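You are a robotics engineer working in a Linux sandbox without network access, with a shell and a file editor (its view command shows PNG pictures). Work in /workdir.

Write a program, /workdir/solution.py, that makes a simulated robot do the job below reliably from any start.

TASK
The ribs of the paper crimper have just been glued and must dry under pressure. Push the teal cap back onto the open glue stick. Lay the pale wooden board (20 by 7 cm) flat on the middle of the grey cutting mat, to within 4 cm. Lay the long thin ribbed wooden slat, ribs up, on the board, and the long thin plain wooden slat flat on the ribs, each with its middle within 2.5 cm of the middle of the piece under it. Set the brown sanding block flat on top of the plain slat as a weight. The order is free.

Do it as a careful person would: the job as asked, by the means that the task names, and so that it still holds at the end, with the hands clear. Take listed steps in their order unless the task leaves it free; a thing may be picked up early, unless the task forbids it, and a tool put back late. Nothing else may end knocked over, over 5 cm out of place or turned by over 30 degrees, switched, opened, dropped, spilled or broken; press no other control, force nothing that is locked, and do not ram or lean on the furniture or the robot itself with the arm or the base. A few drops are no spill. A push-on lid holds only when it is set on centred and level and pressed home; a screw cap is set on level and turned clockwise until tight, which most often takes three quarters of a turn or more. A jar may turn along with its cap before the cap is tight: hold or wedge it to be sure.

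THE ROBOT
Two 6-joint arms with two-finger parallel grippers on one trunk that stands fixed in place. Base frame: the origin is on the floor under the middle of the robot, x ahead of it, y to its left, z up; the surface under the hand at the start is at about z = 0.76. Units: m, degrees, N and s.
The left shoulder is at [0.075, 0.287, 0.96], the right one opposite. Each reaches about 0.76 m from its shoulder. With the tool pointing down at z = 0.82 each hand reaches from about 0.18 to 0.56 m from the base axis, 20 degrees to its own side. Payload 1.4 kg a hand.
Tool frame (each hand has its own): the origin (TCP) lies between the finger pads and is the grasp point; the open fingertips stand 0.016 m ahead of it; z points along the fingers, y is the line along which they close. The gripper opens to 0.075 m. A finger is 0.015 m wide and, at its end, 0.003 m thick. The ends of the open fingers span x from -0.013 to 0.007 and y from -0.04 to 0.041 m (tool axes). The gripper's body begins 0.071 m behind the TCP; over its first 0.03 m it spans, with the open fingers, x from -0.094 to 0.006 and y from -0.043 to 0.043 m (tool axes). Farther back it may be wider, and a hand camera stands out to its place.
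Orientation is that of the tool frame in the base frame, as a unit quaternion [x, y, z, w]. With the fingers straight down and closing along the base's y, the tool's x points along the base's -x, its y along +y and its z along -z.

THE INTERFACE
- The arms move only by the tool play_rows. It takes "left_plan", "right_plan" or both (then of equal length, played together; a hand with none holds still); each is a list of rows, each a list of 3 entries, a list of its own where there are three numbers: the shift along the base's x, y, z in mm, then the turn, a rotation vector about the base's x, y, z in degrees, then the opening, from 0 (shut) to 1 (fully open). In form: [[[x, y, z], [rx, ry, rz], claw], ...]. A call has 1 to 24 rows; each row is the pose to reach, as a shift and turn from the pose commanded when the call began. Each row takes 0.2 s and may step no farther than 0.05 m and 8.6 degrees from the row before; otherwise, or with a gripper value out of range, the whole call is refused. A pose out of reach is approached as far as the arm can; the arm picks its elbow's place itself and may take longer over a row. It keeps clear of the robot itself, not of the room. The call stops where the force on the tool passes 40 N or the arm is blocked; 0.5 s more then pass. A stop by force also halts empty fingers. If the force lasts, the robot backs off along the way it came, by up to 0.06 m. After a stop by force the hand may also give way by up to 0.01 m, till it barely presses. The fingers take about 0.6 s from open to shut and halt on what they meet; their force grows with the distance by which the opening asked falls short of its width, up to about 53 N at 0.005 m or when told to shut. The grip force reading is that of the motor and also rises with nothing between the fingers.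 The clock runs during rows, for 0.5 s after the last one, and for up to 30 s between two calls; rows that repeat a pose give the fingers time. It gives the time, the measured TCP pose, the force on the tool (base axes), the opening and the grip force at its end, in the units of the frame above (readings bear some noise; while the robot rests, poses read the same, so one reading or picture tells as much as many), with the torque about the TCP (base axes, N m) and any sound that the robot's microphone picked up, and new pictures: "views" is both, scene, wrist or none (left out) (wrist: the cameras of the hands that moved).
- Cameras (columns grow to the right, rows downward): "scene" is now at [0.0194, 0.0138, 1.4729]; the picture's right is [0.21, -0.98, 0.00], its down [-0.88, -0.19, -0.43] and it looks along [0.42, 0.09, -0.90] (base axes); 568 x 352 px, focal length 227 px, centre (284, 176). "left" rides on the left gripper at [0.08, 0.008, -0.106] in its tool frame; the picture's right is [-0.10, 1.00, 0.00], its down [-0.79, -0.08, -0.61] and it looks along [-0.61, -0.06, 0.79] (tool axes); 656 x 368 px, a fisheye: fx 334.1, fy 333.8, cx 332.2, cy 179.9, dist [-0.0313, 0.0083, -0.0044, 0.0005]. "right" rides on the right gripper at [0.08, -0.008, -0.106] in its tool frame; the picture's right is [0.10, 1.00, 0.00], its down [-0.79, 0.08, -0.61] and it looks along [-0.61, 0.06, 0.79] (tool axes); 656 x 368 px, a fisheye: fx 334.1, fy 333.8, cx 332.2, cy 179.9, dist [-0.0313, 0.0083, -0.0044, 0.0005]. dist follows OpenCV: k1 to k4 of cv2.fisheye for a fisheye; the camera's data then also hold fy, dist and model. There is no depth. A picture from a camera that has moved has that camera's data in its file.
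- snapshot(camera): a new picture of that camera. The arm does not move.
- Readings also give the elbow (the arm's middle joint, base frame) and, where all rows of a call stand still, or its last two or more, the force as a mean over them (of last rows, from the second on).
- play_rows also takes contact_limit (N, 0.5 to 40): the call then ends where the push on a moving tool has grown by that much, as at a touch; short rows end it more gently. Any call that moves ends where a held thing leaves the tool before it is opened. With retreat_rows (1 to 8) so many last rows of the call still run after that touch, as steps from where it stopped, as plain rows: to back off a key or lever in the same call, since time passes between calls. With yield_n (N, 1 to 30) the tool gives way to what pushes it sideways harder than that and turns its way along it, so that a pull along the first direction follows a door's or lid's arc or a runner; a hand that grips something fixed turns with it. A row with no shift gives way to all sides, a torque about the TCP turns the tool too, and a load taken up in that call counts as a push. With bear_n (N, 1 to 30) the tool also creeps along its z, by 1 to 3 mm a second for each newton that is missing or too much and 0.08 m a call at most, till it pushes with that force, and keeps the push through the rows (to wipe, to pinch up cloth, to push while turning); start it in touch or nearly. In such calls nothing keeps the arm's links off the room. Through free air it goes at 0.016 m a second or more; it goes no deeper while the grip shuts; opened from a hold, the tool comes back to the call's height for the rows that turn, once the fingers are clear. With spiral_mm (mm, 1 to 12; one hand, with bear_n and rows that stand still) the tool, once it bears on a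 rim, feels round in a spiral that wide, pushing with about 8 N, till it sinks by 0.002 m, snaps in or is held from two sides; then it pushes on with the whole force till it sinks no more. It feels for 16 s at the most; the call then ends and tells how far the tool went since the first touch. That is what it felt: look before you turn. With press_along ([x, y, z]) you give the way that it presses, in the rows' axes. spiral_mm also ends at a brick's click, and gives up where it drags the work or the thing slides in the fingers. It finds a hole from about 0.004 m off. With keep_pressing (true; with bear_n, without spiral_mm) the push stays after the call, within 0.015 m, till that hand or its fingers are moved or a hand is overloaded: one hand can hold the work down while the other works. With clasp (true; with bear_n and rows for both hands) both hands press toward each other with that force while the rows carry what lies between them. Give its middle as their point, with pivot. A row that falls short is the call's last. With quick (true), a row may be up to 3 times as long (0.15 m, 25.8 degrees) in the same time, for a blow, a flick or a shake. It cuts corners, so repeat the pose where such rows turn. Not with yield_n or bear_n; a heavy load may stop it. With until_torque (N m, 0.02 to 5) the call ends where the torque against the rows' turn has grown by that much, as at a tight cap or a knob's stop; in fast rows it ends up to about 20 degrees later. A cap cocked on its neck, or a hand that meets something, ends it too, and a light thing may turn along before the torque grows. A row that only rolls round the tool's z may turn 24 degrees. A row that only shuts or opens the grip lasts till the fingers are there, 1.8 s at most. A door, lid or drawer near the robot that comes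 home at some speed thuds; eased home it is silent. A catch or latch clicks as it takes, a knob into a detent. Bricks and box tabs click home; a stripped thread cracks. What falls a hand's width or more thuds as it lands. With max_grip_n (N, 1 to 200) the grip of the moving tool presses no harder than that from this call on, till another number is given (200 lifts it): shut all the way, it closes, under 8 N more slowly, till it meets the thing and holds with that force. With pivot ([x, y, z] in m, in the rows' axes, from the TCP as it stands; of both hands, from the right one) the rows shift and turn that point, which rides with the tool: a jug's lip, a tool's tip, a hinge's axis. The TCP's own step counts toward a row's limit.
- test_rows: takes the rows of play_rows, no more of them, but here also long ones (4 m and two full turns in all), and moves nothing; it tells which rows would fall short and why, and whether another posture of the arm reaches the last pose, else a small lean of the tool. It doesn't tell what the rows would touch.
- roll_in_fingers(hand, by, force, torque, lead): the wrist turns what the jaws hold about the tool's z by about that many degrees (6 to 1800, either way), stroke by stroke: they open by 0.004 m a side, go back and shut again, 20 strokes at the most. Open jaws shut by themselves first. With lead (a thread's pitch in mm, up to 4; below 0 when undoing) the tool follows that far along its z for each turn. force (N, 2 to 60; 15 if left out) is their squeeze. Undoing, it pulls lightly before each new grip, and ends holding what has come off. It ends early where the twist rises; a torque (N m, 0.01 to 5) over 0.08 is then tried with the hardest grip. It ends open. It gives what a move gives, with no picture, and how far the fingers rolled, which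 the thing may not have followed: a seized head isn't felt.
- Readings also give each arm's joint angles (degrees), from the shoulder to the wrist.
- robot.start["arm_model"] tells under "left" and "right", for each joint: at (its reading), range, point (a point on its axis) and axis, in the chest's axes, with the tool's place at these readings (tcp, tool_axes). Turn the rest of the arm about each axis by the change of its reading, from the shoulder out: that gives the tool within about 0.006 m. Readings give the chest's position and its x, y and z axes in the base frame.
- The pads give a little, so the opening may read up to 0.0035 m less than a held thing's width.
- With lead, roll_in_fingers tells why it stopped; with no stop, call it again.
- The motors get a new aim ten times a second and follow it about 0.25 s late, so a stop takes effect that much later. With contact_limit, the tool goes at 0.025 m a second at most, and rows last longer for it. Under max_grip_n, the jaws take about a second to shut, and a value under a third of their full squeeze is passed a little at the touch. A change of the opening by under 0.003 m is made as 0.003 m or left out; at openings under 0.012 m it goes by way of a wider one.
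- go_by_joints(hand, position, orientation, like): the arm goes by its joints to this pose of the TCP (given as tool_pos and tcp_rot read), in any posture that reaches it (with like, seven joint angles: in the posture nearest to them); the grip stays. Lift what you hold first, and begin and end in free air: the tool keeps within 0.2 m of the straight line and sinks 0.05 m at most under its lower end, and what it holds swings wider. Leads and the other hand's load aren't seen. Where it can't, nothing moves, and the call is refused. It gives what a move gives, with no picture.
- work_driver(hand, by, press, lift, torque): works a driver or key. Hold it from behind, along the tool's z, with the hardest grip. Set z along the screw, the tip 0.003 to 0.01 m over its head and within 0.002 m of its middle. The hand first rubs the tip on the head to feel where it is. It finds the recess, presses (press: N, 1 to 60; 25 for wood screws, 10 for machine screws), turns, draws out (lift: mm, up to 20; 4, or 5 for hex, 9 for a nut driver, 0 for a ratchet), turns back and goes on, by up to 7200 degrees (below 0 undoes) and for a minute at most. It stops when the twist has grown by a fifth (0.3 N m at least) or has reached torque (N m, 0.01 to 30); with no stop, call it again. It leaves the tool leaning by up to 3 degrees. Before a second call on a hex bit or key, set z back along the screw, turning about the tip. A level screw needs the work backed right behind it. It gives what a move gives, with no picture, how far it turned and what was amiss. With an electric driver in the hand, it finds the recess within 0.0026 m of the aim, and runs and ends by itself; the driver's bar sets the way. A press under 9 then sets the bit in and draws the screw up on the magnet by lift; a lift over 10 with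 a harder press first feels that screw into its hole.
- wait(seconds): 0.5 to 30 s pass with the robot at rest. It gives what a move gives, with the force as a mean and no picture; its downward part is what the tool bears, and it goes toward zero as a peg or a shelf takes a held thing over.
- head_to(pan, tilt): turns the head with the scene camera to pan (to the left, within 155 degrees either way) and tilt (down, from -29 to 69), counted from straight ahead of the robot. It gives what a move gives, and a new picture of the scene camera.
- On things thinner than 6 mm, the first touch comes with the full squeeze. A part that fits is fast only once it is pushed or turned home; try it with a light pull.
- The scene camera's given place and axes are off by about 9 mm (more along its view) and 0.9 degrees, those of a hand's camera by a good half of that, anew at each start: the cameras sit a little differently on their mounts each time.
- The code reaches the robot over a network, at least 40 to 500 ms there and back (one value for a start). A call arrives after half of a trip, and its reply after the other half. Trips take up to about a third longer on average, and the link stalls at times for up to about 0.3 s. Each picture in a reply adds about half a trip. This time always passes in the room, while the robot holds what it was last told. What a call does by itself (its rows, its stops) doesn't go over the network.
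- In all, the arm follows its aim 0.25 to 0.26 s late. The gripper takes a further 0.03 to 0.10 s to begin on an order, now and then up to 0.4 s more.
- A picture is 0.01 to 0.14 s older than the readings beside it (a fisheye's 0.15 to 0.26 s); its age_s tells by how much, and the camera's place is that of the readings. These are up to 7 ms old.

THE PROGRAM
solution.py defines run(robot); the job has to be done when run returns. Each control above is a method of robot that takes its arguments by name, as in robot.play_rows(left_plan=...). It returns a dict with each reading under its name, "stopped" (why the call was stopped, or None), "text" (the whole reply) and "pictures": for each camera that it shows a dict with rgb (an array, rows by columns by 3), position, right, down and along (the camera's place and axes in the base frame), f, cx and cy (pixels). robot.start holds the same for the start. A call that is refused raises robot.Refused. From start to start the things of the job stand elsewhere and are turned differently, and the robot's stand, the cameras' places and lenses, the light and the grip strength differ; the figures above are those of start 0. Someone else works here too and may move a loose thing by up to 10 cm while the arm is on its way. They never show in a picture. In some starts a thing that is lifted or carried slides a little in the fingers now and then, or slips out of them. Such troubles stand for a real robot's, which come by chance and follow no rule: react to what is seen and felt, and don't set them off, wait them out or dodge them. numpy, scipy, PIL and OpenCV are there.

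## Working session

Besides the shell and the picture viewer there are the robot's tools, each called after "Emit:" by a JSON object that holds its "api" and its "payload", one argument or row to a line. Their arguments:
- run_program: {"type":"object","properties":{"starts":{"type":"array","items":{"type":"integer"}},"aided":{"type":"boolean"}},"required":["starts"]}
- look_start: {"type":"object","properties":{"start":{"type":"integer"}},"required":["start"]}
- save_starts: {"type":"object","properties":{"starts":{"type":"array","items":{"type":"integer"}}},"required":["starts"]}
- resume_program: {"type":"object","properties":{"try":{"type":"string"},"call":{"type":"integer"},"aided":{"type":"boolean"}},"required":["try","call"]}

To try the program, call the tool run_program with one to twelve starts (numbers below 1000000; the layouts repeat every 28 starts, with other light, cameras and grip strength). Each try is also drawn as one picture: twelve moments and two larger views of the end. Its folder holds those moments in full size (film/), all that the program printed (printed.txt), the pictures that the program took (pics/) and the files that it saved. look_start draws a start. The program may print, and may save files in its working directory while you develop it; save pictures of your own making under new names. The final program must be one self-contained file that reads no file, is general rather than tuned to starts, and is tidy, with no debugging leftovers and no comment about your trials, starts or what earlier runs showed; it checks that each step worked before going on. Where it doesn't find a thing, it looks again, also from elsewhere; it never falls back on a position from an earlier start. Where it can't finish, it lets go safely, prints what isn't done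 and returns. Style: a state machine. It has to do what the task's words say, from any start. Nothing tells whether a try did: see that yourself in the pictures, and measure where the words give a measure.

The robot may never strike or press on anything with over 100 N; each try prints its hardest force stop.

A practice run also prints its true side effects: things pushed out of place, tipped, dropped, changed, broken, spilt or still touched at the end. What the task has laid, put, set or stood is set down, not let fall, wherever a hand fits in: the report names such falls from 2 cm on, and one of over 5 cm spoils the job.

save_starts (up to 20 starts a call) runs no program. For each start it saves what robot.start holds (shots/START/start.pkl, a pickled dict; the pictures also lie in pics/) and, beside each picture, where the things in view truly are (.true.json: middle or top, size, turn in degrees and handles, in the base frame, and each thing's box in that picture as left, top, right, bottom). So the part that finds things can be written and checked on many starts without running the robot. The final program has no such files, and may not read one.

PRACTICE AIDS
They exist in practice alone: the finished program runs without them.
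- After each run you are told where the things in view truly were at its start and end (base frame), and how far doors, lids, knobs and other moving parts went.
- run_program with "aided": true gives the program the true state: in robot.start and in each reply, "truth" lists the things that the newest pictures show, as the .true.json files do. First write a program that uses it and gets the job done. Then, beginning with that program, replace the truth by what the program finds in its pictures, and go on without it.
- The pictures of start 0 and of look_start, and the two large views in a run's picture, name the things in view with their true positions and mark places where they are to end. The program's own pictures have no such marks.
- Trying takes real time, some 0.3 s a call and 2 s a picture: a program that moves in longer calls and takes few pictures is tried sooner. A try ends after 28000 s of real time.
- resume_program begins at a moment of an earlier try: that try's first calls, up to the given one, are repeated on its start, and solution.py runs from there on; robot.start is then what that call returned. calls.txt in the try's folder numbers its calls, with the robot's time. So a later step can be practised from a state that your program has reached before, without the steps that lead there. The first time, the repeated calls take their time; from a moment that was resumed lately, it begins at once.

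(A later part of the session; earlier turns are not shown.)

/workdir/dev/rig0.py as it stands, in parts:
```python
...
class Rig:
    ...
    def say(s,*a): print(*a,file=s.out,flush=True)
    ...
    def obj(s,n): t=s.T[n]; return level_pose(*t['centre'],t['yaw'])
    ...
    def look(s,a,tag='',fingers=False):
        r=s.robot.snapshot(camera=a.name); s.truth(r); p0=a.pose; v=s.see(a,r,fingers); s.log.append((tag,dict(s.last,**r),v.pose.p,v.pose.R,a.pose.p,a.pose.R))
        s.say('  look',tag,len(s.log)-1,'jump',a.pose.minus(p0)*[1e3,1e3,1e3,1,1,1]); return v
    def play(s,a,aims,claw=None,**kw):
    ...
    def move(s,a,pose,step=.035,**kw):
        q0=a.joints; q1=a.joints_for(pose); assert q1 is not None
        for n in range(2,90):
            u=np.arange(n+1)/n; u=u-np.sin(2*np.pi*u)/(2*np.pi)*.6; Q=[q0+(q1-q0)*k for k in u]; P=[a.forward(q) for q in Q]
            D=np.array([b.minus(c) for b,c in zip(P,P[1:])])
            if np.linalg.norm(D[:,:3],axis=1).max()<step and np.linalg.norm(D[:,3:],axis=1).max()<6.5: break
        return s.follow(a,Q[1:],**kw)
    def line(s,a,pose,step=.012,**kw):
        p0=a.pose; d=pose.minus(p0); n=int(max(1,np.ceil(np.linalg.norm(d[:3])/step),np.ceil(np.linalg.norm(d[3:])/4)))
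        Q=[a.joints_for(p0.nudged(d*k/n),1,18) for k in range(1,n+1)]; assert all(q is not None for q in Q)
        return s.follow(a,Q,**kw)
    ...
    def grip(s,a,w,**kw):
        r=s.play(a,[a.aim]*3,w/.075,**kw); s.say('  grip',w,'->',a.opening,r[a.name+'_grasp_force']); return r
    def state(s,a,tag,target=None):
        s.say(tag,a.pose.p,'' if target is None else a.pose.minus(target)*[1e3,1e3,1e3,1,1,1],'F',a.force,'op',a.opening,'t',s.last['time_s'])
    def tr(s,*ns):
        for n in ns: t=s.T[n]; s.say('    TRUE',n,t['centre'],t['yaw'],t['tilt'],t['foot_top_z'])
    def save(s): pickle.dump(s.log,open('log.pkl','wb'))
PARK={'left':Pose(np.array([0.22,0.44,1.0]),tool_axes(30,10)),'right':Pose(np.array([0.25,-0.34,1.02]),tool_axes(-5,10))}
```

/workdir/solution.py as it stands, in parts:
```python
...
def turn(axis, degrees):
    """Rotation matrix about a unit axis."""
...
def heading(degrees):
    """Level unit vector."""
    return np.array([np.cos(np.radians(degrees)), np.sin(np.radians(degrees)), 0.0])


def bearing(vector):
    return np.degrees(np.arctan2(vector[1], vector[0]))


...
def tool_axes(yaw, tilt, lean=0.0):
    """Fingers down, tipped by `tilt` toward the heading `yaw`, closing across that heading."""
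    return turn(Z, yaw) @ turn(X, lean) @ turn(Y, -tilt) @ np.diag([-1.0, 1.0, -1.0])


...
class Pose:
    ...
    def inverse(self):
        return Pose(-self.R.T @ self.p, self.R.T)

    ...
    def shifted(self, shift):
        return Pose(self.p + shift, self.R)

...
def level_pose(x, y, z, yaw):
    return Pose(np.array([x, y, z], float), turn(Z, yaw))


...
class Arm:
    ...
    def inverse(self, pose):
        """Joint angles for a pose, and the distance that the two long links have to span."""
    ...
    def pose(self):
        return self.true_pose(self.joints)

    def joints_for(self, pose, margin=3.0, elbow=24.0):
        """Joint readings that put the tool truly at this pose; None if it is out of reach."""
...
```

```bash
cd /workdir; cat src/c_mat.py src/d_arm.py
```

```text
# ---------------------------------------------------------------- the mat as a landmark

INCH = 0.0254
MAT_HALF = np.array([0.161, 0.237])
MAT_TOP = 0.762
TABLE_TOP = 0.760
SQUARE_EDGE, MAT_EDGE, GRID_LINE = range(3)


def mat_marks():
    """Points, normals (toward the lighter or yellower side) and kinds of the mat's edges and lines."""
    marks = []
    frames = [((k * INCH, k * INCH), (-1) ** k, SQUARE_EDGE) for k in (1, 2, 3, 4)] + [(MAT_HALF, 1, MAT_EDGE)]
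    for across, along, i in ((X, Y, 0), (Y, X, 1)):
        for (half, polarity, kind), side in itertools.product(frames, (1, -1)):
            for s in np.arange(0.004 - half[1 - i], half[1 - i] - 0.003, 0.005):
                marks.append((side * half[i] * across + s * along, side * polarity * across, kind))
        lines, cells = ((5, 8), (8, 5))[i]
        for line, cell in itertools.product(range(-lines, lines + 1), np.arange(-cells, cells) + 0.5):
            if max(abs(line), abs(cell)) > 4:
                marks += [(INCH * (line * across + (cell + s) * along), across, GRID_LINE) for s in (-0.2, 0.2)]
    return tuple(np.array(column) for column in zip(*marks))


MARK_POINTS, MARK_NORMALS, MARK_KINDS = mat_marks()


def mat_evidence(view):
    """Per pixel: looks like the mat's ground, like its dark print, like the table."""
    shown = view.hidden < 0.5
    bright = cv2.dilate(view.light * shown, np.ones((41, 41), np.uint8))
    relative = view.light / (cv2.GaussianBlur(bright, (0, 0), 12) + 1)
    classes = [(view.yellow < 0.3) & (relative > 0.72),
               (view.yellow < 0.08) & (relative < 0.62) & (relative > 0.2),
               view.yellow > 0.42]
    return (np.stack(classes, -1) & shown[..., None]).astype(np.float32)


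def search_mat(view, guess, reach, yaws, scales, step=0.004):
    """Coarse search round a guess; gives the pose at which the mat appears, and its apparent scale."""
    radius = np.hypot(*MAT_HALF) if max(abs(yaw) for yaw in yaws) > 15 else MAT_HALF + 0.025
    half = np.broadcast_to(radius, 2)
    ground = plane_grid(guess, *(half + reach), step)
    evidence = view.sample(mat_evidence(view), view.project(ground))
    best = (-np.inf,)
    for yaw, scale in itertools.product(yaws, scales):
        local = abs(plane_grid(level_pose(0, 0, 0, -yaw), *half, step)[..., :2]) / scale
        ring = local.max(-1) // INCH
        dark, inside = (ring == 1) | (ring == 3), (local < MAT_HALF).all(-1)
        rim = (local < MAT_HALF + 0.025).all(-1) & ~inside
        template = np.stack([np.select([dark, ring < 4, inside, rim], [-2, 1, 0.3, -0.5]),
                             np.select([dark, inside], [2, -2]),
                             np.select([inside, rim], [-0.3, 0.5])], -1).astype(np.float32)
        _, score, _, (column, row) = cv2.minMaxLoc(cv2.matchTemplate(evidence, template, cv2.TM_CCORR))
        if score > best[0]:
            middle = ground[row + template.shape[0] // 2, column + template.shape[1] // 2]
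            best = (score, Pose(middle, guess.R @ turn(Z, yaw)), scale)
    return best[1:]


def register(view, mat, covariance, search):
    """Fits the camera's pose to the mat; the fit's x is the step from view.pose."""
    points, outward = mat.apply(MARK_POINTS), MARK_NORMALS @ mat.R.T
    tangents = np.cross(outward, Z)
    start = np.zeros(6)
    if search:
        apparent, scale = search_mat(view, mat, 0.08, (-6, -3, 0, 3, 6), (0.9, 0.95, 1, 1.05, 1.1))
        relative = apparent.inverse() @ view.pose
        start = (mat @ Pose(relative.p / scale, relative.R)).minus(view.pose)

    def match(x, radius):
        pixels, normals, scale = image_normals(view, points, tangents, outward, view.pose.nudged(x))
        spacing = scale * INCH * 1000
        usable = view.shows(pixels) & np.where(MARK_KINDS == GRID_LINE, (spacing > 12) & (radius <= 3), spacing > 4)
        if not usable.any():
            return None, [], 0
        kinds, normals = MARK_KINDS[usable, None], normals[usable]
        scan = Profiles(view, pixels[usable], normals, radius)
        light, yellow = scan.read(view.light), scan.read(view.yellow)
        level = np.percentile(light, 90, axis=1, keepdims=True) + 10
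        grey = [scan.at(yellow, k) < 0.33 for k in (-4, 0, 4)]
        response = np.select([kinds == SQUARE_EDGE, kinds == MAT_EDGE],
                             [scan.rise(light) / level / 0.15 * (grey[0] & grey[2]), scan.rise(yellow) / 0.12 * grey[0]],
                             scan.dip(light) / level / 0.015 * grey[1])
        found, edges = scan.peaks(response * (abs(scan.offsets) < np.maximum(0.85 * spacing[usable, None], 2)))
        matched = points[usable][found]

        def misses(y):
            return ((view.project(matched, view.pose.nudged(y)) - edges[found]) * normals[found]).sum(1)

        return misses, np.array([1.0, 0.3, 0.7])[kinds[found, 0]], int((kinds != GRID_LINE).sum())

    radii = (12, 8, 5, 3, 2) if search else (6, 3, 2)
    return fit_edges(match, start, np.linalg.inv(covariance), POSE_STEPS, radii)


# ---------------------------------------------------------------- arms and hands

UPPER_ARM, FOREARM, WRIST, HAND, CRANK, SHOULDER = 0.264, np.array([0.245, 0.0, 0.06]), 0.074, 0.1663, 0.044, 0.02
MOVING_JOINTS = [0, 1, 3, 4, 5, 6]
JOINT_LAG = np.array([0.2, 0.62, 0.5, 0.55, 0.35, 0.4])
FULL_OPENING = 0.075
# Outline of a finger as its hand's camera sees it: x, distance outside the pad, z.
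FINGER_OUTLINE = np.array([[8.3, 23.5, -57.5], [7.6, 6.1, -14.2], [7.1, 1.7, 12.9],
                           [5.0, 0, 15.7], [-6.4, 0, 16.1], [-36.1, 0, -23.0]]) / 1000
FINGER_ROOT = np.array([[9, 0, -70], [9, 30, -70], [-72, 0, -70], [-72, 30, -70]]) / 1000
FINGERTIP = np.array([0.0, 0.0, 0.014])


def on_finger(points, side, opening):
    return (points + [0, opening / 2, 0]) * [1, side, 1]


class Arm:
    """An arm's kinematics, with the errors of its readings learnt from pictures of the mat.

    The learnt state: joint offsets (6), give under weight (6), shift of the base (3), turn of
    the camera about the fingertips (3), and a small pose error (6) that only holds nearby.
    """

    SPREAD = np.r_[1.5, 2.5, 2.5, 3.5, 2, 3, 1e-3, 1, 1.5, 2, 2, 1e-3, [0.015] * 3, [0.25] * 3, [6e-4] * 3, [0.1] * 3]
    USUAL = np.r_[np.zeros(6), 0, 1.4, 1.5, 3.0, 5.0, 0, np.zeros(12)]
    NEARBY = slice(18, 24)

    def __init__(self, name, start):
        model = start["arm_model"][name]
        self.name, self.side = name, 1 if name == "left" else -1
        self.base = np.array(start["chest position"]) + [*model["point"][0][:2], model["point"][1][2]]
        self.limits = np.array(model["range"])[MOVING_JOINTS]
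        self.state, self.covariance = self.USUAL.copy(), np.diag(self.SPREAD ** 2)
        self.joints = None
        self.read(start)
        self.aim, self.claw = self.joints.copy(), self.opening / FULL_OPENING
        self.mount = self.forward(self.joints).inverse() @ View(start["pictures"][name]).pose
        self.mount_information = np.diag(1 / np.array([0.005] * 3 + [0.35] * 3) ** 2)
        self.finger_fits = 0
        self.calibrated = False

    def read(self, reply):
        rotation = Rotation.from_quat(reply[f"{self.name}_tcp_rot"]).as_matrix()
        joints = self.inverse(Pose(np.array(reply[f"{self.name}_tool_pos"]), rotation))[0]
        told = np.array(reply[f"{self.name}_joint angles"])[MOVING_JOINTS]
        if abs(joints - told).max() > 1:
            joints = told
        if self.joints is not None:
            self._forget(np.exp(-np.linalg.norm(joints - self.joints) / 25))
        self.joints = joints
        self.opening = reply[f"{self.name}_opening"]
        self.force = np.array(reply[f"{self.name}_wrist_force"])

    def _forget(self, kept):
        factor = np.ones(len(self.state))
        factor[self.NEARBY] = kept
        self.state = self.state * factor
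        self.covariance = self.covariance * np.outer(factor, factor) + np.diag((1 - factor ** 2) * self.SPREAD ** 2)

    def chain(self, joints):
        """The tool's pose, and a point on each joint's axis with that axis."""
        side = self.side
        steps = [(np.zeros(3), -side * Z, joints[0]), (SHOULDER * X, Y, joints[1]), (UPPER_ARM * Z, Y, joints[2] - 90),
                 (FOREARM, Y, joints[3]), (WRIST * X, side * Z, joints[4] - 90), (np.zeros(3), -side * X, joints[5])]
        p, R, points, axes = self.base, np.eye(3), [], []
        for link, axis, angle in steps:
            p = p + R @ link
            points.append(p)
            axes.append(R @ axis)
            R = R @ turn(axis, angle)
        return Pose(p + R @ [HAND, 0, -CRANK], R @ turn(Y, 90)), np.array(points), np.array(axes)

    def forward(self, joints):
        return self.chain(joints)[0]

    def inverse(self, pose):
        """Joint angles for a pose, and the distance that the two long links have to span."""
        wrist = pose.p - HAND * pose.R[:, 2] - CRANK * pose.R[:, 0] - self.base
        swing = bearing(wrist)
        R = turn(Z, -swing) @ pose.R
        pitch = 90 - np.degrees(np.arctan2(R[0, 2], -R[2, 2]))
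        yaw = np.degrees(np.arcsin(np.clip(R[1, 2], -1, 1)))
        R = turn(Z, -yaw) @ turn(Y, -pitch) @ R
        roll = np.degrees(np.arctan2(R[1, 0], -R[2, 0]))
        out = np.hypot(*wrist[:2]) - SHOULDER - WRIST * np.cos(np.radians(pitch))
        up = wrist[2] + WRIST * np.sin(np.radians(pitch))
        span, forearm = np.hypot(out, up), np.hypot(FOREARM[0], FOREARM[2])
        bend = np.arccos(np.clip((span ** 2 - UPPER_ARM ** 2 - forearm ** 2) / (2 * UPPER_ARM * forearm), -1, 1))
        shoulder = np.degrees(np.arctan2(out, up) - np.arctan2(forearm * np.sin(bend), UPPER_ARM + forearm * np.cos(bend)))
        elbow = np.degrees(bend + np.arctan2(FOREARM[2], FOREARM[0]))
        return np.array([-self.side * swing, shoulder, elbow, pitch + 90 - shoulder - elbow,
                         90 + self.side * yaw, -self.side * roll]), span

    def _joint_errors(self, joints, state):
        tool, points, axes = self.chain(joints)
        arm = tool.apply([-0.04, 0, -0.1]) - points
        return state[:6] + state[6:12] * (arm[:, 0] * axes[:, 1] - arm[:, 1] * axes[:, 0])

    def true_pose(self, joints, state=None):
        state = self.state if state is None else state
        tool = self.forward(joints + self._joint_errors(joints, state))
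        return tool.shifted(state[12:15]).nudged(state[self.NEARBY])

    @property
    def pose(self):
        return self.true_pose(self.joints)

    def joints_for(self, pose, margin=3.0, elbow=24.0):
        """Joint readings that put the tool truly at this pose; None if it is out of reach."""
        joints, span = self.inverse(pose.nudged(-self.state[self.NEARBY]).shifted(-self.state[12:15]))
        if span > UPPER_ARM + np.hypot(FOREARM[0], FOREARM[2]):
            return None
        joints = joints - self._joint_errors(joints - self.state[:6], self.state)
        inside = (joints > self.limits[:, 0] + margin).all() and (joints < self.limits[:, 1] - margin).all()
        return joints if inside and joints[2] > elbow else None

    def camera_in_tool(self, state=None):
        twist = from_rotvec((self.state if state is None else state)[15:18])
        return Pose(FINGERTIP - twist @ FINGERTIP, twist) @ self.mount

    def camera_pose(self, state=None):
        return self.true_pose(self.joints, state) @ self.camera_in_tool(state)

    def fit_fingers(self, view):
        """Finds where the camera sits on the hand from the outline of the empty fingers."""
        points, tangents, outward = [], [], []
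        for side in (1, -1):
            corners = on_finger(FINGER_OUTLINE, side, self.opening)
            for a, b, count in zip(corners, corners[1:], (10, 12, 3, 6, 14)):
                points += [a + (b - a) * (k + 0.5) / count for k in range(count)]
                tangents += [unit(b - a)] * count
                outward += [side * unit(np.cross(a - self.mount.p, b - a))] * count
        points, tangents, outward = np.array(points), np.array(tangents), np.array(outward)
        start = np.zeros(6)
        if not self.finger_fits:
            dark = np.clip((85 - view.light) / 35, 0, 1)
            normals = image_normals(view, points, tangents, outward, self.mount)[1]
            for step, count, gap in ((0.002, 8, 4.0), (0.0007, 3, 2.0)):
                shifts = start[:3] + step * np.array(list(itertools.product(range(-count, count + 1), repeat=3)))
                pixels = view.project(points - shifts[:, None], self.mount)
                score = view.sample(dark, pixels - gap * normals) - view.sample(dark, pixels + gap * normals)
                start[:3] = shifts[score.sum(1).argmax()]

        def match(x, radius):
            pixels, normals, _ = image_normals(view, points, tangents, outward, self.mount.nudged(x))
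            scan = Profiles(view, pixels, normals, radius)
            light = scan.read(view.light)
            found, edges = scan.peaks(scan.rise(light) / 40 * (scan.at(light, -4) < 85))
            return (lambda y: ((view.project(points[found], self.mount.nudged(y)) - edges[found]) * normals[found]).sum(1),
                    np.ones(found.sum()), len(points))

        fit = fit_edges(match, start, self.mount_information, POSE_STEPS, (4, 3, 2), noise=1.0)
        if fit.share > 0.5:
            self.mount = self.mount.nudged(fit.x)
            self.mount_information = self.mount_information + fit.information
            self.finger_fits += 1
        return fit

    def hide_hand(self, view):
        camera = self.camera_in_tool()
        for side in (1, -1):
            for part in (FINGER_OUTLINE[1:], np.r_[FINGER_OUTLINE[[0, 1, 5]], FINGER_ROOT]):
                view.hide(view.project(on_finger(part, side, self.opening), camera), 2)
        body = [(x, y, z) for x in (-0.094, 0.006) for y in (-0.06, 0.06) for z in (-0.06, -0.1)]
        view.hide(view.project(body, camera), 2)

    def learn(self, view, mat):
        """Sets the view's pose from the readings and the mat, and improves the arm's model by it."""
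        for search in (False, True) if self.calibrated else (True,):
            view.pose = expected = self.camera_pose()
            steps = self.SPREAD * 1e-2
            slope = jacobian(lambda state: self.camera_pose(state).minus(expected), self.state, steps)[1]
            covariance = slope @ self.covariance @ slope.T + np.diag(np.array([2e-4] * 3 + [0.04] * 3) ** 2)
            fit = register(view, mat, covariance, search)
            if fit.agreeing >= (60 if search else 25) and fit.share > 0.3:
                precision = np.linalg.inv(covariance)
                gain = self.covariance @ slope.T @ precision
                self.state = self.state + gain @ fit.x
                self.covariance = self.covariance - gain @ (covariance - np.linalg.inv(precision + fit.information)) @ gain.T
                view.pose = expected.nudged(fit.x)
                self.calibrated = True
                break
        return fit
```

```bash
cd /workdir; cat dev/rig0.py dev/e3.py dev/show.py; cat summ.py
```

```text
import pickle,time
np.set_printoptions(precision=3,suppress=True,linewidth=200)
class Rig:
    def __init__(s,robot):
        s.robot=robot; s.arms={n:Arm(n,robot.start) for n in('left','right')}; s.log=[('start',robot.start)]; s.T={}; s.last=robot.start; s.out=open('out.txt','w'); s.truth(robot.start)
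        t=s.T['cutting mat']; s.mat=level_pose(*t['centre'][:2],MAT_TOP,t['yaw'])
        for a in s.arms.values(): s.see(a,robot.start,True)
    def say(s,*a): print(*a,file=s.out,flush=True)
    def truth(s,r): s.T.update({t['name']:t for t in r.get('truth',[]) if 'centre' in t and 'size' in t})
    def obj(s,n): t=s.T[n]; return level_pose(*t['centre'],t['yaw'])
    def see(s,a,r,fingers=False):
        v=View(r['pictures'][a.name])
        if fingers: a.fit_fingers(v)
        a.hide_hand(v); f=a.learn(v,s.mat); return v
    def look(s,a,tag='',fingers=False):
        r=s.robot.snapshot(camera=a.name); s.truth(r); p0=a.pose; v=s.see(a,r,fingers); s.log.append((tag,dict(s.last,**r),v.pose.p,v.pose.R,a.pose.p,a.pose.R))
        s.say('  look',tag,len(s.log)-1,'jump',a.pose.minus(p0)*[1e3,1e3,1e3,1,1,1]); return v
    def play(s,a,aims,claw=None,**kw):
        if claw is not None: a.claw=claw
        while len(aims):
            part,aims=aims[:24],aims[24:]; p0=a.forward(a.aim); rows=[]
            for q in part:
                d=a.forward(q).minus(p0); rows.append([(d[:3]*1e3).tolist(),d[3:].tolist(),a.claw])
            r=s.robot.play_rows(**{a.name+'_plan':rows},views='none',**kw); s.last=r; s.truth(r)
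            for b in s.arms.values(): b.read(r)
            a.aim=part[-1]
            odd=[l for l in r['text'].split('\n') if not any(k in l for k in('time_s','tool_pos','tcp_rot','wrist_force','moment','opening:','grasp_force','joint angles','elbow:','chest','head pan','joints allow','truth','mean force'))]
            if odd: s.say('   TEXT',odd)
            if r['stopped'] or 'out of reach' in r['text']: a.aim=a.joints.copy(); break
        return r
    def follow(s,a,path,claw=None,hold=1,lag=1.,**kw):
        aims=[]; off=a.aim-a.joints; prev=a.joints
        for q in path:
            off=np.clip(off+(q-prev)*6,-JOINT_LAG*lag,JOINT_LAG*lag); prev=q; aims.append(q+off)
        return s.play(a,aims+[aims[-1]]*hold,claw,**kw)
    def move(s,a,pose,step=.035,**kw):
        q0=a.joints; q1=a.joints_for(pose); assert q1 is not None
        for n in range(2,90):
            u=np.arange(n+1)/n; u=u-np.sin(2*np.pi*u)/(2*np.pi)*.6; Q=[q0+(q1-q0)*k for k in u]; P=[a.forward(q) for q in Q]
            D=np.array([b.minus(c) for b,c in zip(P,P[1:])])
            if np.linalg.norm(D[:,:3],axis=1).max()<step and np.linalg.norm(D[:,3:],axis=1).max()<6.5: break
        return s.follow(a,Q[1:],**kw)
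    def line(s,a,pose,step=.012,**kw):
        p0=a.pose; d=pose.minus(p0); n=int(max(1,np.ceil(np.linalg.norm(d[:3])/step),np.ceil(np.linalg.norm(d[3:])/4)))
        Q=[a.joints_for(p0.nudged(d*k/n),1,18) for k in range(1,n+1)]; assert all(q is not None for q in Q)
        return s.follow(a,Q,**kw)
    def settle(s,a,pose,tol=.0007):
        last=np.zeros(6)
        for k in range(6):
            d=pose.minus(a.pose); s.say('    settle',k,d*[1e3,1e3,1e3,1,1,1])
            if np.linalg.norm(d[:3])<tol and np.linalg.norm(d[3:])<.6 or k==5: break
            q=a.joints_for(pose,1,18); miss=q-a.joints; dr=np.sign(miss)*(abs(miss)>.06)
            aim=np.where(dr==0,a.aim,np.where(dr==last,a.aim+miss,q+.8*JOINT_LAG*dr)); last=dr
            s.play(a,[(a.aim+aim)/2,aim,aim])
    def grip(s,a,w,**kw):
        r=s.play(a,[a.aim]*3,w/.075,**kw); s.say('  grip',w,'->',a.opening,r[a.name+'_grasp_force']); return r
    def state(s,a,tag,target=None):
        s.say(tag,a.pose.p,'' if target is None else a.pose.minus(target)*[1e3,1e3,1e3,1,1,1],'F',a.force,'op',a.opening,'t',s.last['time_s'])
    def tr(s,*ns):
        for n in ns: t=s.T[n]; s.say('    TRUE',n,t['centre'],t['yaw'],t['tilt'],t['foot_top_z'])
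    def save(s): pickle.dump(s.log,open('log.pkl','wb'))
PARK={'left':Pose(np.array([0.22,0.44,1.0]),tool_axes(30,10)),'right':Pose(np.array([0.25,-0.34,1.02]),tool_axes(-5,10))}
def run(robot):
    g=Rig(robot); L,R=g.arms['left'],g.arms['right']
    try:
        g.move(L,PARK['left']); a=R
        cap=g.obj('glue stick cap').p; st=g.obj('glue stick').p
        az=bearing(st-a.base); az0=bearing(cap-a.base); tilt=12
        grasp=Pose(cap*[1,1,0]+[0,0,.762+.009+.016],tool_axes(az0,tilt))
        g.move(a,grasp.shifted(.09*Z-.04*heading(az0))); g.look(a,'capfar',True)
        g.move(a,grasp.shifted(.04*Z),claw=.6); g.look(a,'capnear',True); g.settle(a,grasp.shifted(.04*Z))
        g.line(a,grasp); g.state(a,'at cap',grasp); g.look(a,'around'); g.settle(a,grasp)
        g.grip(a,0,max_grip_n=25); g.look(a,'held'); g.tr('glue stick cap')
        held=a.pose.inverse()@level_pose(*g.obj('glue stick cap').p,az0)
        g.line(a,grasp.shifted(.105*Z),step=.02); g.look(a,'lifted'); g.tr('glue stick cap'); g.say((a.pose@held).p)
        st=g.obj('glue stick').p
        over=level_pose(st[0],st[1],.851+.012+.008,az)@held.inverse()
        g.move(a,over.shifted(.015*Z)); g.look(a,'over0'); g.line(a,over,step=.005); g.settle(a,over); g.look(a,'over'); g.settle(a,over); g.tr('glue stick cap','glue stick')
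        for k in range(1,10):
            t=over.shifted(-.005*k*Z); q=a.joints_for(t)
            if k==1: g.line(a,t,step=.003)
            else: g.play(a,[a.aim+(q-q0)*u for u in(.5,1,1)])
            q0=q; g.look(a,'down%d'%k); g.state(a,'down',t); g.tr('glue stick cap','glue stick')
            if a.force[2]>12: break
        for k in range(k+1,k+5):
            t=over.shifted(-.005*k*Z); q=a.joints_for(t); g.play(a,[a.aim+(q-q0)*u for u in(.5,1,1)]); q0=q
            g.look(a,'press%d'%k); g.state(a,'press',t); g.tr('glue stick cap','glue stick')
        here=a.pose; g.play(a,[a.aim+(a.joints-a.aim)*u for u in (.3,.6,1,1)]); g.state(a,'relaxed',here)
        g.line(a,a.pose.shifted(.015*Z),step=.005); g.look(a,'pull'); g.tr('glue stick cap','glue stick')
        g.line(a,a.pose.shifted([-.10,-.02,0]),step=.01); g.look(a,'moved'); g.tr('glue stick cap','glue stick')
        g.line(a,a.pose.shifted(-.017*Z),step=.004); g.grip(a,.05); g.line(a,a.pose.shifted(.05*Z)); g.look(a,'end');g.tr('glue stick cap','glue stick')
    finally: g.save()
import sys,pickle,cv2,numpy as np
# show.py run cols scale crop(x0,y0,x1,y1|-) idx...
L=pickle.load(open(f'/workdir/runs/{sys.argv[1]}/log.pkl','rb')); cols=int(sys.argv[2]); sc=float(sys.argv[3]); ims=[]
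for k in sys.argv[5:]:
    e=L[int(k)]; im=list(e[1]['pictures'].values())[0]['rgb']
    if isinstance(im,bytes): im=cv2.imdecode(np.frombuffer(im,np.uint8),1)
    big=np.zeros((368,656,3),np.uint8); big[:im.shape[0],:im.shape[1]]=im; im=big
    if sys.argv[4]!='-': x0,y0,x1,y1=map(int,sys.argv[4].split(',')); im=im[y0:y1,x0:x1]
    im=cv2.resize(im,None,fx=sc,fy=sc,interpolation=cv2.INTER_CUBIC if sc>1 else cv2.INTER_AREA); cv2.putText(im,f'{k} {e[0]}',(4,14),0,.5,(255,0,0),1); ims.append(im)
while len(ims)%cols: ims.append(ims[0]*0)
cv2.imwrite('/tmp/m.png',np.vstack([np.hstack(ims[i:i+cols]) for i in range(0,len(ims),cols)])[...,::-1])
import json,pickle,glob,os,sys
import numpy as np
for s in sorted(int(x) for x in os.listdir('shots')):
    if s<int(sys.argv[1]): continue
    st=pickle.load(open(f'shots/{s}/start.pkl','rb'))
    T={}
    for c in ['scene','left','right']:
        for t in json.load(open(f'shots/{s}/pics/000_{c}.true.json'))['things']:
            if 'centre' in t and 'size' in t: T[t['name']]=t
            elif 'top' not in t: print('??',t)
    print('start',s,'L',st['left_tool_pos'],'R',st['right_tool_pos'], st['pictures']['scene']['f'])
    print('   '+' | '.join('%s %s %s'%(k.replace('three-rib crimper','rib').replace('glue stick cap','cap'),T[k]['centre'][:2],T[k]['yaw']) + ('' if T[k]['tilt']==0 else ' TILT %s'%T[k]['tilt']) for k in sorted(T)))
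    if s==12: S0={k:T[k].get('size') for k in T}
    print('   sizes',[T[k]['size'] for k in sorted(T)]) if s%7==0 else None
```

View /workdir/start0/pics/000_scene.png

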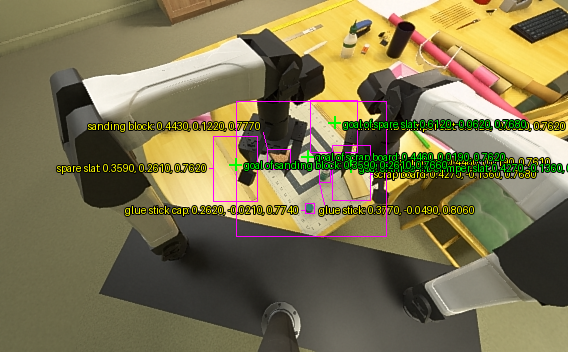

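```bash
cd /workdir; python3 summ.py 0 | grep -v '^start' | cut -c1-330; cat runs/005_start1/out.txt | head -120; ls runs/005_start1 runs/005_start1/film
```

```text
   cutting mat [0.446, 0.019] -45.0 | glue stick [0.377, -0.049] -26.0 | cap [0.262, -0.021] -45.0 | sanding block [0.443, 0.122] 43.0 | scrap board [0.427, -0.136] -153.0 | spare slat [0.359, 0.261] 45.0 | rib slat [0.612, -0.062] 45.0
   sizes [[0.322, 0.474, 0.002], [0.025, 0.025, 0.089], [0.026, 0.025, 0.024], [0.11, 0.062, 0.03], [0.2, 0.06, 0.012], [0.292, 0.02, 0.003], [0.292, 0.02, 0.005]]
   cutting mat [0.517, 0.019] -45.0 | glue stick [0.392, 0.072] -90.0 | cap [0.332, -0.021] -45.0 | sanding block [0.598, 0.078] 16.0 | scrap board [0.482, -0.166] 35.0 | spare slat [0.385, 0.142] 45.0 | rib slat [0.731, -0.16] 45.0
   cutting mat [0.482, -0.017] -45.0 | glue stick [0.283, -0.107] 60.0 | cap [0.297, -0.057] -45.0 | sanding block [0.477, 0.091] -21.0 | scrap board [0.457, -0.165] 50.0 | spare slat [0.32, 0.089] 45.0 | rib slat [0.583, -0.164] 45.0
   cutting mat [0.517, 0.019] -45.0 | glue stick [0.513, 0.105] -107.0 | cap [0.332, -0.021] -45.0 | sanding block [0.598, 0.209] 81.0 | scrap board [0.488, -0.066] 58.0 | spare slat [0.379, 0.205] 45.0 | rib slat [0.616, -0.278] 45.0
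   cutting mat [0.517, 0.019] -45.0 | glue stick [0.544, 0.087] 154.0 | cap [0.332, -0.021] -45.0 | sanding block [0.486, 0.155] -164.0 | scrap board [0.45, -0.146] -33.0 | spare slat [0.346, 0.202] 45.0 | rib slat [0.601, -0.197] 45.0
   cutting mat [0.482, -0.017] -45.0 | glue stick [0.346, -0.027] 134.0 | cap [0.297, -0.056] -45.0 | sanding block [0.583, 0.091] 158.0 | scrap board [0.411, -0.186] -43.0 | spare slat [0.273, 0.106] 45.0 | rib slat [0.645, -0.189] 45.0
   ballpoint pen [0.665, -0.477] -144.0 | cutting mat [0.482, -0.088] -45.0 | glue stick [0.316, -0.077] -98.0 | cap [0.297, -0.127] -45.0 | sanding block [0.564, -0.045] 40.0 | scrap board [0.46, -0.238] -107.0 | spare slat [0.369, 0.075] 45.0 | rib slat [0.577, -0.325] 45.0
   cutting mat [0.552, -0.017] -45.0 | glue stick [0.313, -0.06] -43.0 | cap [0.368, -0.057] -45.0 | sanding block [0.6, 0.157] 126.0 | scrap board [0.533, -0.096] 105.0 | spare slat [0.346, 0.062] 45.0 | rib slat [0.677, -0.294] 45.0
   sizes [[0.322, 0.474, 0.002], [0.025, 0.025, 0.089], [0.026, 0.025, 0.024], [0.11, 0.062, 0.03], [0.2, 0.06, 0.012], [0.292, 0.02, 0.003], [0.292, 0.02, 0.005]]
   cutting mat [0.517, 0.019] -45.0 | glue stick [0.503, -0.003] -44.0 | cap [0.332, -0.021] -45.0 | sanding block [0.574, 0.085] -177.0 | scrap board [0.475, -0.114] 154.0 | spare slat [0.312, 0.093] 45.0 | rib slat [0.68, -0.186] 45.0
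   cutting mat [0.517, 0.019] -45.0 | glue stick [0.321, -0.075] -129.0 | cap [0.332, -0.021] -45.0 | sanding block [0.578, 0.12] 102.0 | scrap board [0.456, -0.144] -141.0 | spare slat [0.286, 0.138] 45.0 | rib slat [0.771, -0.112] 45.0
   cutting mat [0.482, 0.054] -45.0 | glue stick [0.385, 0.021] 3.0 | cap [0.297, 0.014] -45.0 | sanding block [0.566, 0.131] 176.0 | scrap board [0.491, -0.085] -142.0 | spare slat [0.314, 0.242] 45.0 | rib slat [0.692, -0.052] 45.0
   cutting mat [0.482, -0.017] -45.0 | glue stick [0.351, -0.095] -158.0 | cap [0.297, -0.056] -45.0 | sanding block [0.467, 0.074] -96.0 | scrap board [0.492, -0.116] 32.0 | spare slat [0.337, 0.185] 45.0 | rib slat [0.705, -0.091] 45.0
?? {'name': 'finished prop bag', 'centre': [0.637, 0.495, 0.783], 'corners': [[0.733, 0.632, 0.779], [0.475, 0.538, 0.778], [0.54, 0.359, 0.777], [0.798, 0.453, 0.777]], 'top_z': 0.812, 'box': [62, 76, 144, 161]}
?? {'name': 'finished prop bag', 'centre': [0.637, 0.495, 0.783], 'corners': [[0.733, 0.632, 0.779], [0.475, 0.538, 0.778], [0.54, 0.359, 0.777], [0.798, 0.453, 0.777]], 'top_z': 0.812, 'box': [279, 225, 446, 340]}
?? {'name': 'finished prop bag', 'centre': [0.637, 0.495, 0.783], 'corners': [[0.733, 0.632, 0.779], [0.475, 0.538, 0.778], [0.54, 0.359, 0.777], [0.798, 0.453, 0.777]], 'top_z': 0.812, 'box': [547, 222, 653, 315]}
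   cutting mat [0.482, -0.017] -45.0 | glue stick [0.45, 0.127] -83.0 | cap [0.297, -0.057] -45.0 | sanding block [0.498, 0.024] -73.0 | scrap board [0.424, -0.134] 144.0 | spare slat [0.348, 0.249] 45.0 | rib slat [0.681, -0.135] 45.0
?? {'name': 'pen button', 'centre': [0.576, -0.409, 0.767], 'moves': 'slides', 'axis': [0.81, 0.59, -0.01], 'now': -0.0, 'shut_open': [0.0, 0.005]}
?? {'name': 'pen button', 'centre': [0.576, -0.409, 0.767], 'moves': 'slides', 'axis': [0.81, 0.59, -0.01], 'now': -0.0, 'shut_open': [0.0, 0.005]}
?? {'name': 'pen button', 'centre': [0.576, -0.409, 0.767], 'moves': 'slides', 'axis': [0.81, 0.59, -0.01], 'now': -0.0, 'shut_open': [0.0, 0.005], 'box': [96, 220, 104, 227]}
   cutting mat [0.446, 0.019] -45.0 | glue stick [0.349, 0.069] -72.0 | cap [0.262, -0.021] -45.0 | sanding block [0.469, 0.089] 142.0 | scrap board [0.388, -0.141] -15.0 | spare slat [0.245, 0.104] 45.0 | rib slat [0.704, -0.146] 45.0
   cutting mat [0.517, 0.019] -45.0 | glue stick [0.415, 0.029] -59.0 | cap [0.332, -0.021] -45.0 | sanding block [0.602, 0.157] 83.0 | scrap board [0.494, -0.153] -112.0 | spare slat [0.43, 0.228] 45.0 | rib slat [0.772, -0.161] 45.0
   sizes [[0.322, 0.474, 0.002], [0.025, 0.025, 0.089], [0.026, 0.025, 0.024], [0.11, 0.062, 0.03], [0.2, 0.06, 0.012], [0.292, 0.02, 0.003], [0.292, 0.02, 0.005]]
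   cutting mat [0.517, 0.019] -45.0 | glue stick [0.449, 0.151] 60.0 | cap [0.332, -0.021] -45.0 | sanding block [0.591, 0.168] 145.0 | scrap board [0.507, -0.052] -148.0 | spare slat [0.392, 0.202] 45.0 | rib slat [0.739, -0.04] 45.0
   cutting mat [0.517, -0.052] -45.0 | glue stick [0.47, -0.025] 40.0 | cap [0.332, -0.092] -45.0 | sanding block [0.503, 0.082] 144.0 | scrap board [0.51, -0.166] 33.0 | spare slat [0.354, 0.139] 45.0 | rib slat [0.707, -0.151] 45.0
?? {'name': 'finished prop bag', 'centre': [0.637, 0.424, 0.783], 'corners': [[0.733, 0.561, 0.779], [0.475, 0.467, 0.778], [0.54, 0.288, 0.777], [0.798, 0.382, 0.777]], 'top_z': 0.812, 'box': [8, 140, 111, 240]}
?? {'name': 'finished prop bag', 'centre': [0.637, 0.424, 0.783], 'corners': [[0.733, 0.561, 0.779], [0.475, 0.467, 0.778], [0.54, 0.288, 0.777], [0.798, 0.382, 0.777]], 'top_z': 0.812, 'box': [252, 171, 424, 298]}
?? {'name': 'finished prop bag', 'centre': [0.637, 0.424, 0.783], 'corners': [[0.733, 0.561, 0.779], [0.475, 0.467, 0.778], [0.54, 0.288, 0.777], [0.798, 0.382, 0.777]], 'top_z': 0.812, 'box': [569, 205, 670, 308]}
   cutting mat [0.482, -0.088] -45.0 | glue stick [0.399, -0.004] 69.0 | cap [0.297, -0.127] -45.0 | sanding block [0.505, 0.064] 106.0 | scrap board [0.506, -0.175] 81.0 | spare slat [0.298, 0.026] 45.0 | rib slat [0.663, -0.356] 45.0
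   ballpoint pen [0.665, -0.406] -144.0 | cutting mat [0.482, -0.017] -45.0 | glue stick [0.365, -0.133] 143.0 | cap [0.297, -0.057] -45.0 | sanding block [0.487, 0.012] 45.0 | scrap board [0.474, -0.162] 61.0 | spare slat [0.312, 0.153] 45.0 | rib slat [0.598, -0.275] 45.0
   cutting mat [0.482, -0.017] -45.0 | glue stick [0.429, 0.032] 13.0 | cap [0.297, -0.057] -45.0 | sanding block [0.542, 0.138] 39.0 | scrap board [0.471, -0.089] 83.0 | spare slat [0.363, 0.177] 45.0 | rib slat [0.66, -0.308] 45.0
?? {'name': 'pen button', 'centre': [0.268, -0.397, 0.767], 'moves': 'slides', 'axis': [0.99, -0.15, -0.01], 'now': -0.0, 'shut_open': [0.0, 0.005]}
?? {'name': 'pen button', 'centre': [0.268, -0.397, 0.767], 'moves': 'slides', 'axis': [0.99, -0.15, -0.01], 'now': -0.0, 'shut_open': [0.0, 0.005], 'box': [-16, 119, -9, 128]}
?? {'name': 'pen button', 'centre': [0.268, -0.397, 0.767], 'moves': 'slides', 'axis': [0.99, -0.15, -0.01], 'now': -0.0, 'shut_open': [0.0, 0.005], 'box': [104, -5, 115, 8]}
   ballpoint pen [0.333, -0.407] 171.0 | cutting mat [0.479, -0.002] -90.0 | glue stick [0.359, 0.035] 52.0 | cap [0.32, 0.1] -90.0 | sanding block [0.573, 0.077] 113.0 | scrap board [0.415, -0.085] 164.0 | spare slat [0.388, 0.274] 0.0 | rib slat [0.542, -0.309] 0.0
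   cutting mat [0.517, 0.019] -45.0 | glue stick [0.49, 0.066] -94.0 | cap [0.332, -0.021] -45.0 | sanding block [0.588, 0.063] -138.0 | scrap board [0.458, -0.156] -2.0 | spare slat [0.373, 0.265] 45.0 | rib slat [0.73, -0.042] 45.0
   sizes [[0.322, 0.474, 0.002], [0.025, 0.025, 0.089], [0.026, 0.025, 0.024], [0.11, 0.062, 0.03], [0.2, 0.06, 0.012], [0.292, 0.02, 0.003], [0.292, 0.02, 0.005]]
   cutting mat [0.482, -0.017] -45.0 | glue stick [0.367, 0.04] 39.0 | cap [0.297, -0.057] -45.0 | sanding block [0.459, 0.117] -15.0 | scrap board [0.422, -0.132] -9.0 | spare slat [0.371, 0.202] 45.0 | rib slat [0.727, -0.1] 45.0
   ballpoint pen [0.665, -0.406] -144.0 | cutting mat [0.482, -0.017] -45.0 | glue stick [0.242, -0.045] -30.0 | cap [0.297, -0.057] -45.0 | sanding block [0.53, 0.108] -77.0 | scrap board [0.549, -0.113] 49.0 | spare slat [0.269, 0.12] 45.0 | rib slat [0.665, -0.264] 45.0
   cutting mat [0.446, 0.019] -45.0 | glue stick [0.303, 0.073] 106.0 | cap [0.262, -0.021] -45.0 | sanding block [0.431, 0.099] -144.0 | scrap board [0.452, -0.104] -86.0 | spare slat [0.38, 0.231] 45.0 | rib slat [0.581, -0.194] 45.0
   cutting mat [0.482, -0.087] -45.0 | glue stick [0.48, -0.098] -66.0 | cap [0.297, -0.127] -45.0 | sanding block [0.527, 0.127] 57.0 | scrap board [0.384, -0.218] 87.0 | spare slat [0.401, 0.127] 45.0 | rib slat [0.664, -0.231] 45.0
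   cutting mat [0.482, -0.017] -45.0 | glue stick [0.508, 0.059] -134.0 | cap [0.297, -0.056] -45.0 | sanding block [0.608, 0.109] 96.0 | scrap board [0.492, -0.066] 111.0 | spare slat [0.44, 0.25] 45.0 | rib slat [0.687, -0.148] 45.0
   cutting mat [0.482, -0.017] -45.0 | glue stick [0.349, 0.006] 163.0 | cap [0.297, -0.057] -45.0 | sanding block [0.462, 0.075] -67.0 | scrap board [0.479, -0.122] 72.0 | spare slat [0.283, 0.192] 45.0 | rib slat [0.743, -0.203] 45.0
  look capfar 1 jump [-0.76  -2.891  0.417 -0.153  0.196 -0.102]
  look capnear 2 jump [ 0.224  0.717 -0.555  0.077  0.011  0.045]
    settle 0 [-0.357 -2.239  1.24  -0.218  0.194  0.197]
    settle 1 [ 0.47   1.726  0.958  0.231 -0.232  0.082]
    settle 2 [-0.243 -1.24   0.618 -0.132  0.121 -0.319]
    settle 3 [-0.64  -0.077 -0.576 -0.064 -0.121  0.075]
    settle 4 [-0.442 -1.053  0.119 -0.151  0.103 -0.064]
    settle 5 [ 2.44   2.021  1.004  0.388 -0.276 -0.019]
at cap [ 0.332 -0.021  0.786] [-0.496 -0.355 -1.205  0.149 -0.01  -0.184] F [0.  0.9 2.3] op 0.045 t 19.0
  look around 3 jump [-0.136  1.287 -0.739  0.005 -0.001  0.09 ]
    settle 0 [ 0.632 -0.932  1.945 -0.154  0.011  0.094]
    settle 1 [ 1.017  1.953  0.883  0.311 -0.409 -0.123]
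    settle 2 [-0.364 -1.1    0.353 -0.178  0.126 -0.151]
    settle 3 [ 0.114  1.475 -0.506  0.256 -0.069  0.163]
    settle 4 [-0.093 -1.698 -0.841 -0.139  0.012 -0.003]
    settle 5 [-1.048  0.438  1.205 -0.211  0.228 -0.244]
   TEXT ['left_mean force: [1.78, 0.7, 0.91]', 'right_mean force: [-1.1, -0.77, 1.21]']
  grip 0 -> 0.025 22.3
  look held 4 jump [-0.149  0.204 -0.302  0.009  0.023  0.056]
    TRUE glue stick cap [0.332, -0.023, 0.774] -45.0 0 [0.762, 0.786]
  look lifted 5 jump [-0.34  -1.108 -0.09  -0.023  0.043 -0.09 ]
    TRUE glue stick cap [0.329, -0.025, 0.878] -45.0 1 [0.866, 0.89]
[ 0.329 -0.025  0.878]
  look over0 6 jump [-1.298 -0.797  1.178  0.093 -0.047 -0.11 ]
    settle 0 [-0.163  0.142  0.565 -0.008 -0.29  -0.357]
  look over 7 jump [-0.284  0.192  0.624  0.005 -0.078  0.028]
    settle 0 [ 0.121 -0.05  -0.06  -0.013 -0.212 -0.385]
    TRUE glue stick cap [0.392, 0.072, 0.871] -42.0 0 [0.859, 0.883]
    TRUE glue stick [0.392, 0.072, 0.806] -90.0 0 [0.762, 0.851]
  look down1 8 jump [-0.553  0.269 -0.472  0.003  0.057  0.018]
down [0.393 0.074 0.876] [ 0.806  1.013 -0.786  0.176 -0.024  0.285] F [3.  4.2 1.3] op 0.025 t 35.9
    TRUE glue stick cap [0.393, 0.074, 0.865] -42.0 0 [0.853, 0.877]
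    TRUE glue stick [0.392, 0.072, 0.806] -90.0 0 [0.762, 0.851]
  look down2 9 jump [-0.071  0.069  0.135 -0.013 -0.011  0.016]
down [0.393 0.073 0.871] [ 0.67   0.482 -1.039 -0.075 -0.009 -0.014] F [-5.4 -5.  -1.6] op 0.025 t 37.3
    TRUE glue stick cap [0.393, 0.073, 0.86] -42.0 0 [0.848, 0.872]
    TRUE glue stick [0.392, 0.072, 0.806] -90.0 0 [0.762, 0.851]
  look down3 10 jump [ 0.291 -0.284 -0.157 -0.009  0.039 -0.012]
down [0.393 0.074 0.868] [ 0.67   1.474  0.97   0.023 -0.185  0.012] F [4.5 3.1 1. ] op 0.025 t 38.8
    TRUE glue stick cap [0.393, 0.074, 0.857] -43.0 0 [0.845, 0.869]
    TRUE glue stick [0.392, 0.072, 0.807] -90.0 0 [0.762, 0.851]
  look down4 11 jump [ 0.159 -0.182 -0.108  0.005  0.019 -0.024]
down [0.393 0.074 0.866] [ 0.534  1.487  4.257  0.029 -0.168 -0.011] F [3.8 3.7 2.4] op 0.025 t 40.3
    TRUE glue stick cap [0.393, 0.074, 0.855] -43.0 0 [0.843, 0.867]
    TRUE glue stick [0.392, 0.072, 0.806] -90.0 0 [0.762, 0.851]
  look down5 12 jump [ 0.051  0.004  0.138 -0.01  -0.019  0.006]
down [0.393 0.074 0.866] [ 0.668  1.072  9.223  0.584 -0.538 -0.105] F [4.8 4.5 4.8] op 0.025 t 41.8
    TRUE glue stick cap [0.393, 0.074, 0.855] -43.0 1 [0.843, 0.867]
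    TRUE glue stick [0.392, 0.072, 0.806] -90.0 0 [0.762, 0.851]
  look down6 13 jump [ 0.087 -0.038  0.16   0.018 -0.035 -0.023]
down [0.393 0.074 0.866] [ 0.756  1.436 14.08   0.59  -0.578 -0.025] F [2.1 1.8 3.6] op 0.025 t 43.2
    TRUE glue stick cap [0.393, 0.074, 0.855] -43.0 1 [0.843, 0.867]
    TRUE glue stick [0.392, 0.073, 0.806] -90.0 0 [0.762, 0.851]
  look down7 14 jump [-0.045  0.17   0.239  0.011 -0.027  0.011]
down [0.393 0.074 0.866] [ 1.093  1.398 18.872  0.863 -0.852 -0.122] F [3.8 4.7 5.6] op 0.025 t 44.7
    TRUE glue stick cap [0.393, 0.074, 0.855] -43.0 1 [0.843, 0.867]
    TRUE glue stick [0.392, 0.073, 0.806] -90.0 0 [0.762, 0.851]
  look down8 15 jump [ 0.146 -0.132  0.236  0.01  -0.035 -0.013]
down [0.393 0.075 0.866] [ 0.93   1.95  23.868  1.08  -1.05  -0.088] F [4.8 5.1 7.8] op 0.025 t 46.3
    TRUE glue stick cap [0.394, 0.074, 0.855] -43.0 1 [0.843, 0.867]
    TRUE glue stick [0.392, 0.073, 0.806] -90.0 0 [0.762, 0.851]
  look down9 16 jump [ 0.07  -0.12   0.179  0.004 -0.015 -0.011]
down [0.393 0.075 0.866] [ 1.181  2.218 28.791  1.333 -1.316 -0.106] F [4.  3.7 9.9] op 0.025 t 47.8
    TRUE glue stick cap [0.394, 0.075, 0.855] -43.0 2 [0.843, 0.867]
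    TRUE glue stick [0.392, 0.073, 0.806] -90.0 0 [0.762, 0.851]
  look press10 17 jump [ 0.07  -0.032  0.35   0.012 -0.042  0.01 ]
press [0.394 0.075 0.866] [ 1.436  2.484 33.591  1.558 -1.505 -0.2  ] F [ 1.4  0.6 10.2] op 0.025 t 49.3
    TRUE glue stick cap [0.394, 0.075, 0.855] -43.0 2 [0.843, 0.867]
    TRUE glue stick [0.393, 0.073, 0.806] -90.0 0 [0.762, 0.851]
  look press11 18 jump [ 0.029 -0.105  0.309  0.006 -0.041 -0.03 ]
press [0.394 0.075 0.866] [ 1.929  2.865 38.502  1.957 -1.859 -0.08 ] F [ 3.6  2.5 12.1] op 0.025 t 50.8
    TRUE glue stick cap [0.395, 0.075, 0.855] -43.0 1 [0.843, 0.867]
    TRUE glue stick [0.393, 0.074, 0.806] -90.0 1 [0.762, 0.851]
  look press12 19 jump [ 0.105 -0.033  0.193  0.03  -0.021 -0.014]
press [0.395 0.076 0.865] [ 2.417  3.729 43.246  2.134 -2.183 -0.112] F [ 1.9  2.6 14. ] op 0.025 t 52.3
    TRUE glue stick cap [0.395, 0.076, 0.855] -43.0 0 [0.843, 0.867]
    TRUE glue stick [0.393, 0.074, 0.806] -90.0 1 [0.762, 0.851]
  look press13 20 jump [-0.061  0.048  0.297  0.026 -0.027  0.001]
press [0.397 0.078 0.865] [ 4.594  5.873 47.792  2.825 -2.768 -0.175] F [-0.9 -0.5 13. ] op 0.025 t 53.8
    TRUE glue stick cap [0.397, 0.078, 0.855] -43.0 3 [0.842, 0.867]
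    TRUE glue stick [0.394, 0.075, 0.807] -90.0 2 [0.762, 0.852]
relaxed [0.397 0.077 0.869] [ 0.394 -1.492  4.552  0.165 -0.039 -0.095] F [0.4 0.8 0.4] op 0.025 t 55.5
  look pull 21 jump [-0.587  0.07  -0.994 -0.01   0.154  0.008]
    TRUE glue stick cap [0.395, 0.076, 0.872] -43.0 4 [0.859, 0.885]
    TRUE glue stick [0.394, 0.075, 0.806] -90.0 0 [0.762, 0.851]
  look moved 22 jump [ 0.042 -0.554 -0.377 -0.084  0.072  0.01 ]
    TRUE glue stick cap [0.296, 0.056, 0.87] -43.0 4 [0.857, 0.883]
    TRUE glue stick [0.394, 0.075, 0.806] -90.0 0 [0.762, 0.851]
   TEXT ['left_mean force: [1.11, 0.52, 0.45]', 'right_mean force: [0.06, -0.23, 1.19]']
  grip 0.05 -> 0.0499 0.1
  look end 23 jump [-0.303  0.131 -0.112 -0.05  -0.009  0.024]
    TRUE glue stick cap [0.292, 0.053, 0.775] -43.0 0 [0.763, 0.787]
    TRUE glue stick [0.394, 0.075, 0.806] -90.0 0 [0.762, 0.851]
runs/005_start1:
calls.txt
film
film.png
log.pkl
out.txt
pics
printed.txt
solution.py

runs/005_start1/film:
00_0s.png
01_6s.png
02_12s.png
03_19s.png
04_24s.png
05_30s.png
06_42s.png
07_48s.png
08_54s.png
09_60s.png
10_66s.png
11_66s.png
```

```bash
cd /workdir; cat > dev/e5.py <<'EOF'
def run(robot):
    g=Rig(robot); L,R=g.arms['left'],g.arms['right']
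    try:
        g.move(L,PARK['left']); a=R
        cap=g.obj('glue stick cap').p; st=g.obj('glue stick').p
        az=bearing(st-a.base); az0=bearing(cap-a.base); tilt=12
        grasp=Pose(cap*[1,1,0]+[0,0,.762+.009+.016],tool_axes(az0,tilt))
        g.move(a,grasp.shifted(.09*Z-.04*heading(az0))); g.look(a,'capfar',True)
        g.move(a,grasp.shifted(.04*Z),claw=.6); g.look(a,'capnear',True)
        g.line(a,grasp); g.state(a,'at cap',grasp)
        g.grip(a,0,max_grip_n=30); g.look(a,'held'); g.tr('glue stick cap')
        held=a.pose.inverse()@level_pose(*(g.obj('glue stick cap').p-.012*Z),az0)
        g.line(a,grasp.shifted(.105*Z),step=.02); g.look(a,'lifted'); g.tr('glue stick cap'); g.say((a.pose@held).p)
        st=g.obj('glue stick').p; u=heading(az)
        def rim(z,bias,th): return Pose(st*[1,1,0]+z*Z+bias*u,turn(Z,az)@turn(Y,-th))@held.inverse()
        def show(tag,t): g.look(a,tag); g.state(a,tag,t); g.say('   rim',((a.pose@held).p-st*[1,1,0])@turn(Z,az)*1e3); g.tr('glue stick cap','glue stick')
        TH=15
        g.move(a,rim(.875,0,TH)); g.look(a,'over0')
        for tag,z,b,th in [('over',.860,0,TH),('in',.848,0,TH),('bias',.846,-.003,TH),('neck',.840,-.003,TH),('half',.838,-.001,8),('level',.835,0,0),('down',.830,0,0)]:
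            t=rim(z,b,th); g.line(a,t,step=.003); show(tag,t)
        q0=a.joints_for(t)
        for k in range(1,9):
            t2=t.shifted(-.008*k*Z); q=a.joints_for(t2); g.play(a,[a.aim+(q-q0)*u for u in(.5,1,1)]); q0=q
            show('press%d'%k,t2)
            if g.T['glue stick']['tilt']>4: break
        here=a.pose; g.play(a,[a.aim+(a.joints-a.aim)*u for u in (.3,.6,1,1)]); g.state(a,'relaxed',here)
        g.line(a,a.pose.shifted(.02*Z),step=.005); show('pull',here)
        g.line(a,a.pose.shifted([-.10,-.02,0]),step=.01); show('moved',here)
        g.line(a,a.pose.shifted(-.022*Z),step=.004); g.grip(a,.05); g.line(a,a.pose.shifted(.05*Z)); show('end',here)
    finally: g.save()
EOF
cat src/[a-d]_*.py dev/rig0.py dev/e5.py > solution.py
```

```text
(no output)
```

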